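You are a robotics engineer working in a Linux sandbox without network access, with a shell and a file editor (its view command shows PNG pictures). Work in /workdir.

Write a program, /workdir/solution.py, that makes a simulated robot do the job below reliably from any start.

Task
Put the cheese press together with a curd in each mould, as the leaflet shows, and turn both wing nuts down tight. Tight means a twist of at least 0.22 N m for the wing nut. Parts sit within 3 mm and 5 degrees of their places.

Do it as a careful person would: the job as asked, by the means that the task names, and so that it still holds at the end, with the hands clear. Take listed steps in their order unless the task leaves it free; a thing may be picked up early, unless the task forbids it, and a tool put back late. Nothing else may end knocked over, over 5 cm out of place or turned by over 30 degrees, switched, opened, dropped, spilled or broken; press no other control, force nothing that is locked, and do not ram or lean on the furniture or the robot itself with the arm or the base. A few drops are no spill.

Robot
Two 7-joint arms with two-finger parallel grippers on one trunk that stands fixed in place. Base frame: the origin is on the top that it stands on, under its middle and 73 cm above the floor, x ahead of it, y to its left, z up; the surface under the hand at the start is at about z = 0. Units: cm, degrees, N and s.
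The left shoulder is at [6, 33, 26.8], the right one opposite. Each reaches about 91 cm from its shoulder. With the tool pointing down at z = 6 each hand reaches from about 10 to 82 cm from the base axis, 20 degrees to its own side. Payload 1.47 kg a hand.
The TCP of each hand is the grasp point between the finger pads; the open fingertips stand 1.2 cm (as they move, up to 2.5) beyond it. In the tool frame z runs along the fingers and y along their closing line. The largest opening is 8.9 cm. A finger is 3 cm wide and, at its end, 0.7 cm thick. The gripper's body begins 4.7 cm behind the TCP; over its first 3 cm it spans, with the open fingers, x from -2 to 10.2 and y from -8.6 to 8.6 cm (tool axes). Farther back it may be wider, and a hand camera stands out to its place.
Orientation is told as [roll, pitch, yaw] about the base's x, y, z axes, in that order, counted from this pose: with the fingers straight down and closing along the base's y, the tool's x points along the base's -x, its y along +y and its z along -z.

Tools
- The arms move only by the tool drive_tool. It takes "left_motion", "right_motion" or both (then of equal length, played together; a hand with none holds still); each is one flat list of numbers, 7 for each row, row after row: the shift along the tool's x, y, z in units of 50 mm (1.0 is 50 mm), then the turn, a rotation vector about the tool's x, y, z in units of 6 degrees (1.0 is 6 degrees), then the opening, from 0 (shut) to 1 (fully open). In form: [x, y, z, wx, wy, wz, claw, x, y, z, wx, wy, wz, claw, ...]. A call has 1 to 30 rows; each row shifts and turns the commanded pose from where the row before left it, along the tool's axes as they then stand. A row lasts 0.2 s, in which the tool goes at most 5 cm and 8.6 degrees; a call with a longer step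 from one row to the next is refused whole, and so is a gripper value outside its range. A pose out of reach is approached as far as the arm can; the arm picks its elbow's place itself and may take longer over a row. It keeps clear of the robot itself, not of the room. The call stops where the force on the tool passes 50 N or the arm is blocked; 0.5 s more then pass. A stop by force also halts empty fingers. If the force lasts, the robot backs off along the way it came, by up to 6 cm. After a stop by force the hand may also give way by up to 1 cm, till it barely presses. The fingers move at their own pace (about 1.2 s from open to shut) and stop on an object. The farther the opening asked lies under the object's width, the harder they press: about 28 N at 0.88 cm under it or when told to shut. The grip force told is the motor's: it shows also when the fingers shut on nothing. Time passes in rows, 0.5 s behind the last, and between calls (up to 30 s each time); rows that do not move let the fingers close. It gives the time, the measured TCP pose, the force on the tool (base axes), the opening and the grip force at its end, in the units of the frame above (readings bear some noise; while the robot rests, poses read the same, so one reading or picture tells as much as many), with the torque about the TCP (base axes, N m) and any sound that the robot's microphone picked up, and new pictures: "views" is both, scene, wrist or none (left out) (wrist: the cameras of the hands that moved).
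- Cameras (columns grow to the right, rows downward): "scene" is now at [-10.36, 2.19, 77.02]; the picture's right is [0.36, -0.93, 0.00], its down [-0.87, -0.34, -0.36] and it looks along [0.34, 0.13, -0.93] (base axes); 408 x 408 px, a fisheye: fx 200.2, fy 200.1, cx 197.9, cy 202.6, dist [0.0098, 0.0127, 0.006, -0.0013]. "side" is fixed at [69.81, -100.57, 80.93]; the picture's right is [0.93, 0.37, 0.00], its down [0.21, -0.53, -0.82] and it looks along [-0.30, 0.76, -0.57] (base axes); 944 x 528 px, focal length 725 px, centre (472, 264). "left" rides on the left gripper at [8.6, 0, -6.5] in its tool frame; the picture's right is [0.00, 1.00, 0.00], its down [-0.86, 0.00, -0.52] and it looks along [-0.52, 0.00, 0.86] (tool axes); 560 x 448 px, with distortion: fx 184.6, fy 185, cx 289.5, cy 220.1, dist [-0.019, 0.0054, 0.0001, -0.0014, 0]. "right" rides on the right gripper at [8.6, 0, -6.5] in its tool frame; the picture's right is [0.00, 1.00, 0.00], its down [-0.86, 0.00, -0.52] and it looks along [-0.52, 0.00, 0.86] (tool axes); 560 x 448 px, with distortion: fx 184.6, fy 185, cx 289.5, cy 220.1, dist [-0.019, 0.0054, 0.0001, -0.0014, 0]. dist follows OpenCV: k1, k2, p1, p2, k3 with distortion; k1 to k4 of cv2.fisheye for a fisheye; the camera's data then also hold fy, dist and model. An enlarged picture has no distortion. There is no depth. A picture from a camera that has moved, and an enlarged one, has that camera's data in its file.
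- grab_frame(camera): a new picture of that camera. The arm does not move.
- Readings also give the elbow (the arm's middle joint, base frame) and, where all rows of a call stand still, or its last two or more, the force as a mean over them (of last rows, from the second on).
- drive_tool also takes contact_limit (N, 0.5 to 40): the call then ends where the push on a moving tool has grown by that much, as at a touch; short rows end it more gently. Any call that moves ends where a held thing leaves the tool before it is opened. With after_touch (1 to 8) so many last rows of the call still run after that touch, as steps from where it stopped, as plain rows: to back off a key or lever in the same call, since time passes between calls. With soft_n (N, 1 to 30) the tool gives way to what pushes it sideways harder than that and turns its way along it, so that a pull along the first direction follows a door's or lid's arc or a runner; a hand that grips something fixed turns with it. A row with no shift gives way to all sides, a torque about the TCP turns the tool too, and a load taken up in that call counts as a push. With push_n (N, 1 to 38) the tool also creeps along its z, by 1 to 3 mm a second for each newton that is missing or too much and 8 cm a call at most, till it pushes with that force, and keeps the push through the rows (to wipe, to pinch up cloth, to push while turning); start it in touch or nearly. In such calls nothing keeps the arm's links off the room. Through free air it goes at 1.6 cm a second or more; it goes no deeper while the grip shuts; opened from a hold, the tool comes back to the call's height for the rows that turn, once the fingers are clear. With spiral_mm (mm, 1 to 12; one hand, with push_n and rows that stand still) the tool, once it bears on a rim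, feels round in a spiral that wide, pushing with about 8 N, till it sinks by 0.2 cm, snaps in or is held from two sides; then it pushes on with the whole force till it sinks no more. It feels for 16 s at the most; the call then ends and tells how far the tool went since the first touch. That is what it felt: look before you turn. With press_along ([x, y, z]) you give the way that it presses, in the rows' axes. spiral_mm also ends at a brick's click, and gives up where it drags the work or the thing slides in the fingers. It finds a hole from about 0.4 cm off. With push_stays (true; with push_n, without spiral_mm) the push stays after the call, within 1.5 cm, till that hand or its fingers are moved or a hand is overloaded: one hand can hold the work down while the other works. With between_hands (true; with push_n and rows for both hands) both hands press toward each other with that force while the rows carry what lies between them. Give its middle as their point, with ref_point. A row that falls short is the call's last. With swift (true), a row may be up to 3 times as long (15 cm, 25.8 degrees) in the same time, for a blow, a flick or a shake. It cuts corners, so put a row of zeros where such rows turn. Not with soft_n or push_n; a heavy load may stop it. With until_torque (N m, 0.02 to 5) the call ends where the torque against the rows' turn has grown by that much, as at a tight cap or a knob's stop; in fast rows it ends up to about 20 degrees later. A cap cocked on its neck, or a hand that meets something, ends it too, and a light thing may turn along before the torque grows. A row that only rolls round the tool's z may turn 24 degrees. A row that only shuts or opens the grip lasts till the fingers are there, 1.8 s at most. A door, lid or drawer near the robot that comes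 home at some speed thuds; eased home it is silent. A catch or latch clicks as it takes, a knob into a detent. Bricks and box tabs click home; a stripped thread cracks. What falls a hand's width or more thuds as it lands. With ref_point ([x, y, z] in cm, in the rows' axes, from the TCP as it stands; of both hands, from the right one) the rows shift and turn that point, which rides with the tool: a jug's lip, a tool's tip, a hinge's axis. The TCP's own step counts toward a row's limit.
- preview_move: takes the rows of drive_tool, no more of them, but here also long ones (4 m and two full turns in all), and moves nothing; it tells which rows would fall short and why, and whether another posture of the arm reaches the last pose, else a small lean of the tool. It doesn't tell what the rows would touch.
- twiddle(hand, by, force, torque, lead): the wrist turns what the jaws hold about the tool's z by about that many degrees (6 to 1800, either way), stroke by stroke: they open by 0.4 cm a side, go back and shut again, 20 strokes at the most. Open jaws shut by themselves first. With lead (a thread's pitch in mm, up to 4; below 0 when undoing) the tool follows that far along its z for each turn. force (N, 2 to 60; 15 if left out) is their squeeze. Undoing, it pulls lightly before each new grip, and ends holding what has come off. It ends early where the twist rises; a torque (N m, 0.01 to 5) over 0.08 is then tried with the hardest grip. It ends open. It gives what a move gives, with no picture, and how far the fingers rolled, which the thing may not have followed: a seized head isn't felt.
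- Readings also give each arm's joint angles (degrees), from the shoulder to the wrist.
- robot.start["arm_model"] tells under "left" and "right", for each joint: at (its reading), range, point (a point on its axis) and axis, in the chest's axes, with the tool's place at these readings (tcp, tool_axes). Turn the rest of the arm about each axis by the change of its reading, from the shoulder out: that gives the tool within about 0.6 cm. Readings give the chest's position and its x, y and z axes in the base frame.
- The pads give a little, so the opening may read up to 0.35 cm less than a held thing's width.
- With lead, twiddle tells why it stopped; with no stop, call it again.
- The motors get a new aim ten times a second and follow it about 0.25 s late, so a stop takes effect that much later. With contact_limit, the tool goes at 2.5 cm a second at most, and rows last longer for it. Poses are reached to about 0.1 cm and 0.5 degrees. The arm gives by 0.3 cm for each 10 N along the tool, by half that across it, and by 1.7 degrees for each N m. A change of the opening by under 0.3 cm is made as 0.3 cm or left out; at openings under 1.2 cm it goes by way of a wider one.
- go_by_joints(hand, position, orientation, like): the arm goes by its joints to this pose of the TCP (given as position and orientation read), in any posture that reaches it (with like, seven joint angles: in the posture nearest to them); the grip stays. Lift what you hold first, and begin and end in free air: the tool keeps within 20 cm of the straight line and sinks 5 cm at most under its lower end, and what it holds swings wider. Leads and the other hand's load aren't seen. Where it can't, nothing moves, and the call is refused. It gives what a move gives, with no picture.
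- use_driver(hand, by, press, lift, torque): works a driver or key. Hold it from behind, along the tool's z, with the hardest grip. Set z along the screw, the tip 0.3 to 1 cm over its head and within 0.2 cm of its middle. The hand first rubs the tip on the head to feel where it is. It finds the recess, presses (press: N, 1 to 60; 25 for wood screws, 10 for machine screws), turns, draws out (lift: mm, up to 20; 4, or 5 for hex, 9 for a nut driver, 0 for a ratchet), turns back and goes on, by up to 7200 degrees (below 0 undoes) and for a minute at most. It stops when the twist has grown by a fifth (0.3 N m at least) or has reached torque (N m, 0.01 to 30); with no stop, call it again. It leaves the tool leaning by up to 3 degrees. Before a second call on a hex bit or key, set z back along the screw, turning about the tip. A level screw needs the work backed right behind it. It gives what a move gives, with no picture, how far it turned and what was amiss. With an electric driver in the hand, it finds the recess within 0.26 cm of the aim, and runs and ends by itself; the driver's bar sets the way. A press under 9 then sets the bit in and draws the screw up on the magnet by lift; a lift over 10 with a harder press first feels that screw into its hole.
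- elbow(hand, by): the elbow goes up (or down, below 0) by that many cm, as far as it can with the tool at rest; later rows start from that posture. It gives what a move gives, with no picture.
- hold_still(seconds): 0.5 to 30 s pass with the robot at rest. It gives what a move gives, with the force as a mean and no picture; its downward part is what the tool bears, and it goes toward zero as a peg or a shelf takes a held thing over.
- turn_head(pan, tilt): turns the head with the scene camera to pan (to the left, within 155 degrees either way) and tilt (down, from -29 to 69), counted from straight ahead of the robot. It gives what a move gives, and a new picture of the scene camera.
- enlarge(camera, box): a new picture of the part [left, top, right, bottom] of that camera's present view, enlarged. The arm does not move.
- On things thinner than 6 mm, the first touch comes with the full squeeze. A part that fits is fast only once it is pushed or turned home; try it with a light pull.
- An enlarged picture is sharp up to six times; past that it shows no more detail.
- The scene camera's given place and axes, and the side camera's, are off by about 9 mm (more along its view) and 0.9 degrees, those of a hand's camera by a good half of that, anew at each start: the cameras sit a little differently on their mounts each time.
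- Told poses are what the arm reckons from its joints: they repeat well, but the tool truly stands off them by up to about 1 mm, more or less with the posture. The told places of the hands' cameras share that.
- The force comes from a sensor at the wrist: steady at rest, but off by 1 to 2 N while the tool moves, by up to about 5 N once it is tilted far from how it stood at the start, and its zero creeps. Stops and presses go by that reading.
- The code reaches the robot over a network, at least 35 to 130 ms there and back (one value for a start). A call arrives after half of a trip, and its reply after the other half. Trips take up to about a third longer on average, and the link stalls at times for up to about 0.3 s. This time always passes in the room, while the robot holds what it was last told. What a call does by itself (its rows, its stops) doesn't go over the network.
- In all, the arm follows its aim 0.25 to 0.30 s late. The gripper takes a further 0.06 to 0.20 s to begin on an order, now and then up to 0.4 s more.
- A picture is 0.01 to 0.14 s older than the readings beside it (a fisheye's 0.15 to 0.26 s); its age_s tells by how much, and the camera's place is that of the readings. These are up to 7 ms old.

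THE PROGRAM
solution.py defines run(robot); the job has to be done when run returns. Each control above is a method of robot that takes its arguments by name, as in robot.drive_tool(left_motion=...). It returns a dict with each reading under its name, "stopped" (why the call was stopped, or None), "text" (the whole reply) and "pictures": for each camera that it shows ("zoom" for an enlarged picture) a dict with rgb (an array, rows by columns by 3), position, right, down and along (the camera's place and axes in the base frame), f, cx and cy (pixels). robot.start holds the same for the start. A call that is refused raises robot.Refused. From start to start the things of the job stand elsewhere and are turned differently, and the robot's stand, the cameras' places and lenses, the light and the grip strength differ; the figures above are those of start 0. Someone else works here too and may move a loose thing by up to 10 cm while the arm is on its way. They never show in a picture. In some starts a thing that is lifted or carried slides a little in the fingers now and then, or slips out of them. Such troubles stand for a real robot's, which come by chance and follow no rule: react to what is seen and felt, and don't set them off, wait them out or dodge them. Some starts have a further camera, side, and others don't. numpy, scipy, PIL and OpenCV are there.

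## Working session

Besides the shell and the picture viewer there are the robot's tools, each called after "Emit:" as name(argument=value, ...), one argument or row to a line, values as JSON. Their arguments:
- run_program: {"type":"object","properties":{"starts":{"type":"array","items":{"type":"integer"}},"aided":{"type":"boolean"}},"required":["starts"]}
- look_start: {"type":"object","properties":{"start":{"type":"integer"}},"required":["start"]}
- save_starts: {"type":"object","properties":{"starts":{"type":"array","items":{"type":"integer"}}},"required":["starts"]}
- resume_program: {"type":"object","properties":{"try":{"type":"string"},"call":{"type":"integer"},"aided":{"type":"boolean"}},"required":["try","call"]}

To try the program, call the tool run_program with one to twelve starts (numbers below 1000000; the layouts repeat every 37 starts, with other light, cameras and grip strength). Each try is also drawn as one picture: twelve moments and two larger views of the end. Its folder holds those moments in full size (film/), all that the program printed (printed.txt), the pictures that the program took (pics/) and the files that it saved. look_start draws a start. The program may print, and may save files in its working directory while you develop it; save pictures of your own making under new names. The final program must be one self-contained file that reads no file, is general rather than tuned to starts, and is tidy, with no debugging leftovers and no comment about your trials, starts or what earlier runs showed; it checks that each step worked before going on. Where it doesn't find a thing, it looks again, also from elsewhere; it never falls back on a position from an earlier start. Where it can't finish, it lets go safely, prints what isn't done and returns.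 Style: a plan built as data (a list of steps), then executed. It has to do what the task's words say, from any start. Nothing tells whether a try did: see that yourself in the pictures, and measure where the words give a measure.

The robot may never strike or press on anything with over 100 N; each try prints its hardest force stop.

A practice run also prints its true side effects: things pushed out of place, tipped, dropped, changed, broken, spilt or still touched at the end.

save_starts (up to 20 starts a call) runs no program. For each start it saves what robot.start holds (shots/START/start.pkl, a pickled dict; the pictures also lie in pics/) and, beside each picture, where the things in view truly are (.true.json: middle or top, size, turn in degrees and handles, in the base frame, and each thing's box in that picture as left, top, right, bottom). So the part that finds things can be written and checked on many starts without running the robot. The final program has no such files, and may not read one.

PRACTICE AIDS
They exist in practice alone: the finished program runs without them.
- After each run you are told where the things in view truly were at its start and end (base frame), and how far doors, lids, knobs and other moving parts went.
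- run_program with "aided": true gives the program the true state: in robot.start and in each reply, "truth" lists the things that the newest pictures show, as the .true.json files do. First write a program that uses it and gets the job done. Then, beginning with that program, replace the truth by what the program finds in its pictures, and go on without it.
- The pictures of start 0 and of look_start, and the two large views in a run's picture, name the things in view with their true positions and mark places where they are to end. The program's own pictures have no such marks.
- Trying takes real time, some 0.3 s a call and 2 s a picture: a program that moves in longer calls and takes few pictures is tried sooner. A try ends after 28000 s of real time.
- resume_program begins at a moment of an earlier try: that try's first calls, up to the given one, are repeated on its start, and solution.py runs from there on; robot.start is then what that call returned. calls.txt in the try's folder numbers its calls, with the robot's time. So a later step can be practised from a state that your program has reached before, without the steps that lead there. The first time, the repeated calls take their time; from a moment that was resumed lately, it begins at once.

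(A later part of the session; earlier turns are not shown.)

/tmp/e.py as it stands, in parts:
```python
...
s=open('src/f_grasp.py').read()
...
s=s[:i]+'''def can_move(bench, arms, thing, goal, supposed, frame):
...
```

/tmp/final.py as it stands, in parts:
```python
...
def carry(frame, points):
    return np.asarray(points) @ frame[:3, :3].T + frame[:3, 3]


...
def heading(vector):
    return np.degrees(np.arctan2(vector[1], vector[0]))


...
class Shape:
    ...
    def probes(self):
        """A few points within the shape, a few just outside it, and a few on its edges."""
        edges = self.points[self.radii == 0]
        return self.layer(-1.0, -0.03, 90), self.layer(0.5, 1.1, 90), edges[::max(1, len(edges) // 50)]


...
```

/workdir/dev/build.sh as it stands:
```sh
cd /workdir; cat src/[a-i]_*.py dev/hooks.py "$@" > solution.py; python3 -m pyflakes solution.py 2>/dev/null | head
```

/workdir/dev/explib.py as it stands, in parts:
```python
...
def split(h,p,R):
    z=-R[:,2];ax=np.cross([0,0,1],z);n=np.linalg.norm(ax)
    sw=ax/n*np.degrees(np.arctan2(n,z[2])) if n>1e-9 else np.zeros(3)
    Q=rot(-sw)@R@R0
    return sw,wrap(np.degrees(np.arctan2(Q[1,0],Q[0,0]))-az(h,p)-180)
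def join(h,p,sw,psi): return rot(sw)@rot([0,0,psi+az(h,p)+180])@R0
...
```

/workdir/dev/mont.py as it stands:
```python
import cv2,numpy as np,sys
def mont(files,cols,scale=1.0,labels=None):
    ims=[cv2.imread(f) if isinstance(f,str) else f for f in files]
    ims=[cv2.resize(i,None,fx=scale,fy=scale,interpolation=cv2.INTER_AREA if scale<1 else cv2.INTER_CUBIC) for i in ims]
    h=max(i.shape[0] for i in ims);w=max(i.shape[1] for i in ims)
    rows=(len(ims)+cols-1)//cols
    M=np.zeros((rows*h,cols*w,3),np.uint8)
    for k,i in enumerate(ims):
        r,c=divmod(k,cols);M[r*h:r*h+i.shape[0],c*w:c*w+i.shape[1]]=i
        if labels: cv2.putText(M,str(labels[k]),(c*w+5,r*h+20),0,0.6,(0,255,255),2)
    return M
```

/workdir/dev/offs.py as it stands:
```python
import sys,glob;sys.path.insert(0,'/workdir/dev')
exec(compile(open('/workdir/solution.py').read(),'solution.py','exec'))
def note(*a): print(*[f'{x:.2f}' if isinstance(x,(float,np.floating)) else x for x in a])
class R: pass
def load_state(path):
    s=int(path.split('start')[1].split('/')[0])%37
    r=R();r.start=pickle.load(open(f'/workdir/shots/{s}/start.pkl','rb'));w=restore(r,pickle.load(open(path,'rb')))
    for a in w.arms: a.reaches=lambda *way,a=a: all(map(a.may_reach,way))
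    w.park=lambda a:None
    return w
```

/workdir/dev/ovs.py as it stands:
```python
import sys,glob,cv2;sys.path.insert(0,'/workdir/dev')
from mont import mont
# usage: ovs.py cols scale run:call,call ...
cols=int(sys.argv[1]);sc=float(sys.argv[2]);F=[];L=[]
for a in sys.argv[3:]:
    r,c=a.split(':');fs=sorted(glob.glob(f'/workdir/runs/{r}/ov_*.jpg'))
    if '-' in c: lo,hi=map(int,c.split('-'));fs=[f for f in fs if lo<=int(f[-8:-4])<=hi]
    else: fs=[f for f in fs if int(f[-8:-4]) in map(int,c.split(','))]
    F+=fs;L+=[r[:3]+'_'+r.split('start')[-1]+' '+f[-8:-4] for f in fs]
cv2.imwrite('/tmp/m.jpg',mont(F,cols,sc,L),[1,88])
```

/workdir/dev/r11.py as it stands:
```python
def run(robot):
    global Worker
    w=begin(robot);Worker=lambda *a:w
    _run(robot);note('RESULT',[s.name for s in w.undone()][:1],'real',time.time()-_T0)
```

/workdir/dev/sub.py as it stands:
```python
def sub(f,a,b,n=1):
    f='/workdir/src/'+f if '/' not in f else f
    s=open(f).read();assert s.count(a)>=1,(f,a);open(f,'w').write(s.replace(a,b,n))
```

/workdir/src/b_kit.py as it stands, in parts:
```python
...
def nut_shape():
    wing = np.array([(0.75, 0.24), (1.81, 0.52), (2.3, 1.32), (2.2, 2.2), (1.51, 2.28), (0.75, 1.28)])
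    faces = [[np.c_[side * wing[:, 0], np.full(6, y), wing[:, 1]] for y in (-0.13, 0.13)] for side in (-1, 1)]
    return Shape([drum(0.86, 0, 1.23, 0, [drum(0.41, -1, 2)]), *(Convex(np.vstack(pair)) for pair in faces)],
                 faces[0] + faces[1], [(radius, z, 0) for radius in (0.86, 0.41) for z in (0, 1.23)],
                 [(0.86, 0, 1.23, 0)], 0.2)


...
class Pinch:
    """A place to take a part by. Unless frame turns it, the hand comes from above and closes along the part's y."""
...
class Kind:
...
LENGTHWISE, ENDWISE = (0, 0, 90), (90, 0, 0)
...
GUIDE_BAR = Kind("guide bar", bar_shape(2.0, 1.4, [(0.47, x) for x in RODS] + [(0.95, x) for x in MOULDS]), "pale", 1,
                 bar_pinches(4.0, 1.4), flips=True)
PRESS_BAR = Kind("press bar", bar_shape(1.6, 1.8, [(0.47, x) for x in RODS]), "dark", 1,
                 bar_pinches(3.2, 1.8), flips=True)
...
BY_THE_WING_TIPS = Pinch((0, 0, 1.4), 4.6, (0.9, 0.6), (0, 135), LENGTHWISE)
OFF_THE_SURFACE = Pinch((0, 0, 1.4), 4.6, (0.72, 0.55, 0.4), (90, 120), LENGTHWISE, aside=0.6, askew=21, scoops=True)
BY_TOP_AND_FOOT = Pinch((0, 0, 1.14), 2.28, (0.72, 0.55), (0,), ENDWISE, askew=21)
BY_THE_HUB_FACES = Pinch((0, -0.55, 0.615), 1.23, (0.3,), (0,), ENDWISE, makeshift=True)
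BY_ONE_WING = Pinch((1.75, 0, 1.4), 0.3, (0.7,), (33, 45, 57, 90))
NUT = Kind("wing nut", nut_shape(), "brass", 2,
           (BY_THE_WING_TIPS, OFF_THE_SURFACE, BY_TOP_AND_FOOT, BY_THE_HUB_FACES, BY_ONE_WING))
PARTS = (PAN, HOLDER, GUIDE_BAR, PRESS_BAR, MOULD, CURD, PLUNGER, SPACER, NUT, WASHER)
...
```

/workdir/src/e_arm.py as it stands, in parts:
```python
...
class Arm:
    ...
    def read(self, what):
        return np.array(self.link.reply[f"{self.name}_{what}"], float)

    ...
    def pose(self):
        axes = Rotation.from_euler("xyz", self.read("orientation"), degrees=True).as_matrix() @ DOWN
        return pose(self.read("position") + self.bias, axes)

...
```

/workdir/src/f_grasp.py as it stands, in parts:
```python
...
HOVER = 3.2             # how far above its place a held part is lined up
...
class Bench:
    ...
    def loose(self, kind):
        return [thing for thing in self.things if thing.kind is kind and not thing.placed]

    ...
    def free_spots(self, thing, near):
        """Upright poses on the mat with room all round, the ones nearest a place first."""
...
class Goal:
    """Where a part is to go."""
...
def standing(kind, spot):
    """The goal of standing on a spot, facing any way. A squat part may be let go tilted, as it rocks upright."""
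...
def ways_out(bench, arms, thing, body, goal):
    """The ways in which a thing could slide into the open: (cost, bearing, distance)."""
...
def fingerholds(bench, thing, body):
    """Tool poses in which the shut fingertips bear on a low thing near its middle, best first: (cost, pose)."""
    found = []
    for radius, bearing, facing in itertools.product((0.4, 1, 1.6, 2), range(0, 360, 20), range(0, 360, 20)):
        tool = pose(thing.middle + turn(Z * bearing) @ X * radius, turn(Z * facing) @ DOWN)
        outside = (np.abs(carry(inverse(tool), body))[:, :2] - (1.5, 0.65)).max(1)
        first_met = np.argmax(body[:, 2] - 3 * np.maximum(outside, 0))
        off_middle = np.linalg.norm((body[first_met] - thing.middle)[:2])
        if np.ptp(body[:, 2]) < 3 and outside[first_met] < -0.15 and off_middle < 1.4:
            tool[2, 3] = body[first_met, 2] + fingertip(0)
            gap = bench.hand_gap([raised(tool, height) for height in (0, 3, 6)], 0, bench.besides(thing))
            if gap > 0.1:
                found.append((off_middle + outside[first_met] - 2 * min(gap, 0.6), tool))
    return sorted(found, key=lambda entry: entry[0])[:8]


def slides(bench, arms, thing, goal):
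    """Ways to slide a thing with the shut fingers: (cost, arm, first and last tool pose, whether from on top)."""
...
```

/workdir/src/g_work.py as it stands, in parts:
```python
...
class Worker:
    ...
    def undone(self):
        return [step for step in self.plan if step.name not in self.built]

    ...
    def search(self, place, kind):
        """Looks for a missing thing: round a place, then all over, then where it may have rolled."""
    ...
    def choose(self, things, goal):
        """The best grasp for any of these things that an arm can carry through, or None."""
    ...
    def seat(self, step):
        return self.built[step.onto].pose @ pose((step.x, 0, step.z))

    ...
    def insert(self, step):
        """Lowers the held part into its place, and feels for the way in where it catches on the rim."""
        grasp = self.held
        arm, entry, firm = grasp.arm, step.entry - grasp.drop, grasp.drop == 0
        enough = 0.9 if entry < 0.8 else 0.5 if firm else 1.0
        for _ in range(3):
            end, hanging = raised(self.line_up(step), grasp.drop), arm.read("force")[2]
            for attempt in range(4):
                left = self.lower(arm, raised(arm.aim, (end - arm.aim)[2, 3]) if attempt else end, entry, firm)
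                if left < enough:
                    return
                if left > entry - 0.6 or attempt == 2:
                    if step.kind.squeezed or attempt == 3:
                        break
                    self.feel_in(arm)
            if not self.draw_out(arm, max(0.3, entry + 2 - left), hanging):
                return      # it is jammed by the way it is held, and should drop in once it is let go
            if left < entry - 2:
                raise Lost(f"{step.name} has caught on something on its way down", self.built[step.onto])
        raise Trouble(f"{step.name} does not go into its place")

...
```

```bash
cd /workdir && ls runs/048_start55/ov_* | head -8; python3 dev/ovs.py 3 0.9 048_start55:627,635,735; cp /tmp/m.jpg /tmp/m1.jpg; ls runs/048_start55/pics | head -30 | tr '\n' ' '
```

```text
runs/048_start55/ov_0627.jpg
runs/048_start55/ov_0635.jpg
runs/048_start55/ov_0731.jpg
runs/048_start55/ov_0735.jpg
runs/048_start55/ov_0768.jpg
runs/048_start55/ov_0772.jpg
runs/048_start55/ov_0779.jpg
1001_zoom.json 1001_zoom.png 1005_zoom.json 1005_zoom.png 1010_zoom.json 1010_zoom.png 1014_zoom.json 1014_zoom.png 1018_zoom.json 1018_zoom.png 1022_zoom.json 1022_zoom.png 1031_zoom.json 1031_zoom.png 1035_zoom.json 1035_zoom.png 1039_zoom.json 1039_zoom.png 1043_zoom.json 1043_zoom.png 1047_zoom.json 1047_zoom.png 1051_zoom.json 1051_zoom.png 1055_zoom.json 1055_zoom.png 1059_zoom.json 1059_zoom.png 1063_zoom.json 1063_zoom.png 
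```

View /tmp/m1.jpg

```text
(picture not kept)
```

```bash
cd /workdir; cat > tmp/spir.py <<'EOF'
import glob,re,collections
tot=collections.Counter()
for f in sorted(glob.glob('runs/0[2-4]*/out.txt')):
    L=open(f,errors='ignore').read().split('\n');g=None;ev=[]
    if any('resume' in l for l in L[:3]): continue
    for l in L:
        m=re.search(r'grasp (left|right) ([a-z ]+?) [\d.]+ \[',l)
        if m: g=m[2];first=True
        if re.search(r'#\d+ lower',l):
            if first: tot[g,'lower']+=1
            first=False
            v=float(l.split('lower')[1].split()[1])
            if g and 'bar' in g and v>.5: ev.append(f'{g} left {v}')
        if re.search(r'#\d+ spiral',l):
            tot[g,'spiral']+=1
            if 'bar' in g: ev.append(re.sub(' +',' ',l.split('spiral')[1])[:40])
    if ev: print(f.split('/')[1],'; '.join(ev)[:400])
print(sorted(tot.items(),key=str))
EOF
python3 tmp/spir.py
```

```text
025_start1 press bar left 3.8;  [-0.11 -0.15 -4.04] None
025_start15 guide bar left 7.86;  [-0.11 -0.01 -4.69] None
025_start2 press bar left 4.01;  [-0.24 0. -4.12] None
032_start16 guide bar left 3.67; press bar left 4.07;  [-0.19 -0.04 -4.09] stopped in row 2 (l
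032_start30 guide bar left 3.67
032_start8 guide bar left 3.72; guide bar left 3.55; guide bar left 2.99;  [0. 0.11 0.05] None; guide bar left 3.04; guide bar left 7.91;  [-0.15 0.26 -4.68] None
034_start12 guide bar left 3.75
034_start13 guide bar left 3.67; guide bar left 3.61
034_start5 guide bar left 4.94; guide bar left 4.94; guide bar left 4.93;  [ 0.37 0.4 -0.12] None; guide bar left 2.32; guide bar left 3.7; guide bar left 3.49; guide bar left 3.39;  [-0.14 0.09 -0.71] stopped in row 2 (le; guide bar left 2.56; guide bar left 3.69; guide bar left 3.49; guide bar left 3.38;  [-0.13 0.17 -0.99] None; guide bar left 2.33; guide bar left 3.76; guide bar left 3.57; guide bar left
034_start9 guide bar left 3.69; guide bar left 3.64
038_start18 press bar left 3.87;  [ 0.04 0.03 -3.92] stopped in row 2 (ri
038_start19 guide bar left 3.52; guide bar left 3.4; guide bar left 3.19;  [-0.11 -0.17 -0.33] None; guide bar left 2.85; guide bar left 7.79;  [ 0. -0.31 -4.94] None
042_start29 guide bar left 7.7;  [ 0.07 -0.04 -5.05] None
044_start71 guide bar left 7.86;  [-0.14 0.18 -4.54] None
047_start50 guide bar left 3.54
047_start55 press bar left 4.06;  [-0.01 0.27 -0.26] None; press bar left 3.78;  [ 0.36 0.44 -0.39] None; press bar left 3.27;  [ 0.09 0.13 -1.23] stopped in row 2 (ri; press bar left 1.32
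047_start60 press bar left 3.83;  [ 0.04 0.04 -2.7 ] None
[(('curd', 'lower'), 226), (('guide bar', 'lower'), 71), (('guide bar', 'spiral'), 18), (('mould holder', 'lower'), 86), (('mould holder', 'spiral'), 12), (('mould', 'lower'), 222), (('mould', 'spiral'), 5), (('pan', 'lower'), 83), (('pan', 'spiral'), 4), (('plunger', 'lower'), 211), (('plunger', 'spiral'), 6), (('press bar', 'lower'), 63), (('press bar', 'spiral'), 8), (('spacer', 'lower'), 140), (('spacer', 'spiral'), 43), (('washer', 'lower'), 124), (('washer', 'spiral'), 18), (('wing nut', 'lower'), 207), (('wing nut', 'spiral'), 9)]
```

```bash
cd /workdir && grep -a "things" runs/049_start46/out.txt | cut -c1-120 | head -12; cat > tmp/a46c.py <<'EOF'
exec(open('/workdir/dev/offs.py').read())
for tag in ('t762','t780','t816'):
    w=load_state(f'/workdir/runs/049_start46/state_{tag}.pkl');b=w.bench
    t=b.loose(NUT)[0];print(t.pose[:3].round(2).tolist())
    body = carry(t.pose, np.r_[t.kind.shape.corners, t.kind.shape.probes[2]])
    step=w.undone()[0];goal = Goal(w.seat(step), step.entry + HOVER, step.kind.drop, 3, final=True)
    print(body.min(0),body.max(0))
    print([(round(c,1),int(a),d) for c,a,d in ways_out(b,w.arms,t,body,goal)])
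    print([(round(c,2),f[:3,3],round(heading(f[:3,0]))) for c,f in fingerholds(b,t,body)])
    print(len(list(slides(b,w.arms,t,goal))))
EOF
python3 tmp/a46c.py | cut -c1-400
```

```text
 965.4 #702 things [('wing nut', [54.9, -14.3, 0.9], 89)]
 999.4 #719 things [('wing nut', [54.9, -14.3, 0.9], 90)]
1036.3 #745 things [('wing nut', [55.7, -16.3, 1.1], 0)]
1068.4 #762 things [('wing nut', [55.7, -16.3, 1.1], 0)]
1102.4 #780 things [('wing nut', [55.7, -16.3, 1.1], 0)]
1140.1 #798 things [('wing nut', [55.6, -16.3, 1.1], 0)]
1178.0 #816 things [('wing nut', [55.6, -16.3, 1.1], 0)]
1216.1 #834 things [('wing nut', [55.6, -16.3, 1.1], 0)]
1252.4 #860 things [('wing nut', [57.5, -20.2, 0.9], 90)]
1298.0 #894 things [('wing nut', [55.8, -25.0, 0.9], 88)]
1338.7 #923 things [('wing nut', [55.4, -25.0, 0.9], 91)]
1376.9 #953 things [('wing nut', [54.3, -20.9, 0.7], 122)]
[[-1.0, 0.03, 0.0, 55.65], [-0.03, -1.0, -0.0, -16.32], [-0.0, 0.0, 1.0, 0.0]]
[ 53.35 -17.18  -0.  ] [ 57.96 -15.46   2.28]
[(np.float64(-3.3), 0, 4), (np.float64(-2.3), 15, 4), (np.float64(-1.4), 255, 4), (np.float64(-2.4), 270, 4), (np.float64(-3.5), 285, 4), (-4.0, 300, 4), (-4.0, 315, 4), (-4.0, 330, 4), (np.float64(-3.9), 345, 4)]
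[(np.float64(0.18), array([ 54.85, -17.71,   3.66]), -140)]
0
[[-1.0, 0.03, -0.0, 55.65], [-0.03, -1.0, -0.0, -16.32], [-0.0, -0.0, 1.0, 0.0]]
[ 53.35 -17.18   0.  ] [ 57.95 -15.46   2.28]
[(np.float64(-3.3), 0, 4), (np.float64(-2.3), 15, 4), (np.float64(-1.4), 255, 4), (np.float64(-2.4), 270, 4), (np.float64(-3.5), 285, 4), (-4.0, 300, 4), (-4.0, 315, 4), (-4.0, 330, 4), (np.float64(-3.8), 345, 4)]
[(np.float64(0.18), array([ 54.85, -17.7 ,   3.66]), -140)]
0
[[1.0, -0.03, -0.0, 55.64], [0.03, 1.0, 0.0, -16.3], [-0.0, 0.0, 1.0, 0.0]]
[ 53.34 -17.16   0.  ] [ 57.94 -15.44   2.28]
[(np.float64(-3.3), 0, 4), (np.float64(-2.3), 15, 4), (np.float64(-1.4), 255, 4), (np.float64(-2.4), 270, 4), (np.float64(-3.5), 285, 4), (-4.0, 300, 4), (-4.0, 315, 4), (-4.0, 330, 4), (np.float64(-3.8), 345, 4)]
[(np.float64(0.19), array([ 54.84, -17.69,   3.66]), -140)]
0
```

```bash
cd /workdir && python3 - <<'EOF'
exec(open('dev/sub.py').read())
sub('g_work.py','''                    if step.kind.squeezed or attempt == 3:
                        break
''','''                    # A bar that is worked about for long gets onto one rod alone, and jams there.
                    if step.kind.squeezed or attempt == 3 or attempt == 1 and step.kind in (GUIDE_BAR, PRESS_BAR):
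                        break
''')
sub('f_grasp.py','and off_middle < 1.4:','and off_middle < 2.4:')
sub('f_grasp.py','found.append((off_middle + outside[first_met]','found.append((2 * off_middle + outside[first_met]')
sub('b_kit.py','''NUT = Kind("wing nut", nut_shape(), "brass", 2,
           (BY_THE_WING_TIPS, OFF_THE_SURFACE, BY_TOP_AND_FOOT, BY_THE_HUB_FACES, BY_ONE_WING))''','''ASLANT = Pinch((0, 0, 1.4), 4.6, (0.7, 0.45), (18,), LENGTHWISE, makeshift=True)
NUT = Kind("wing nut", nut_shape(), "brass", 2,
           (BY_THE_WING_TIPS, OFF_THE_SURFACE, BY_TOP_AND_FOOT, BY_THE_HUB_FACES, BY_ONE_WING, ASLANT))''')
EOF
bash dev/build.sh dev/r11.py; cat >> tmp/a46c.py <<'EOF'
    spots=[(t,s) for s in b.free_spots(t,(goal.pose[:3,3]+3*t.middle)/4)]
    print([w.choose([t],standing(NUT,s)) is not None for _,s in spots])
    print(*[(round(c,1),a.name,s[:3,3],e[:3,3],round(heading(s[:3,0])),d) for c,a,s,e,d in sorted(slides(b,w.arms,t,goal),key=lambda x:x[0])[:2]])
    break
EOF
python3 tmp/a46c.py | cut -c1-400 | tail -n 7; python3 dev/lint.py solution.py
```

```text
[(np.float64(1.04), array([ 54.85, -17.71,   3.66]), -140), (np.float64(1.23), array([ 54.05, -16.32,   4.71]), -160), (np.float64(1.25), array([ 53.77, -17.01,   4.71]), -120), (np.float64(1.26), array([ 53.65, -16.32,   4.71]), 180), (np.float64(1.27), array([ 54.05, -16.32,   4.71]), -140), (np.float64(1.27), array([ 53.65, -16.32,   4.71]), -160), (np.float64(1.28), array([ 54.05, -16.32,   4.
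14
grasp right wing nut 16.17 [52.24 18.04  2.94 17.99  0.57 73.77] [40.92  9.09  3.94 18.    0.01 80.95] [-0.43  0.    2.95] 5.60 0.00
grasp right wing nut 16.15 [52.24 18.04  2.94 17.99  0.57 73.77] [33.98 14.41  3.94 18.    0.01 75.62] [-0.43  0.    2.95] 5.60 0.00
grasp right wing nut 16.18 [52.24 18.04  2.94 17.99  0.57 73.77] [35.79  0.76  3.94 17.39 -4.65 74.27] [-0.43  0.    2.95] 5.60 0.00
[True, True, True]
(np.float64(4.0), 'right', array([ 54.15, -16.87,   4.71]), array([ 56.15, -20.34,   4.71]), -100, True) (np.float64(4.0), 'right', array([ 54.15, -16.87,   4.71]), array([ 56.98, -19.7 ,   4.71]), -100, True)
unused in DEBUG {'g'}
unused in SHOW {'ax'}
unused in truth_of {'w'}
unused in run {'Worker'}
unused globals {'truth_of', 'os'}
stored-only attrs set()
```

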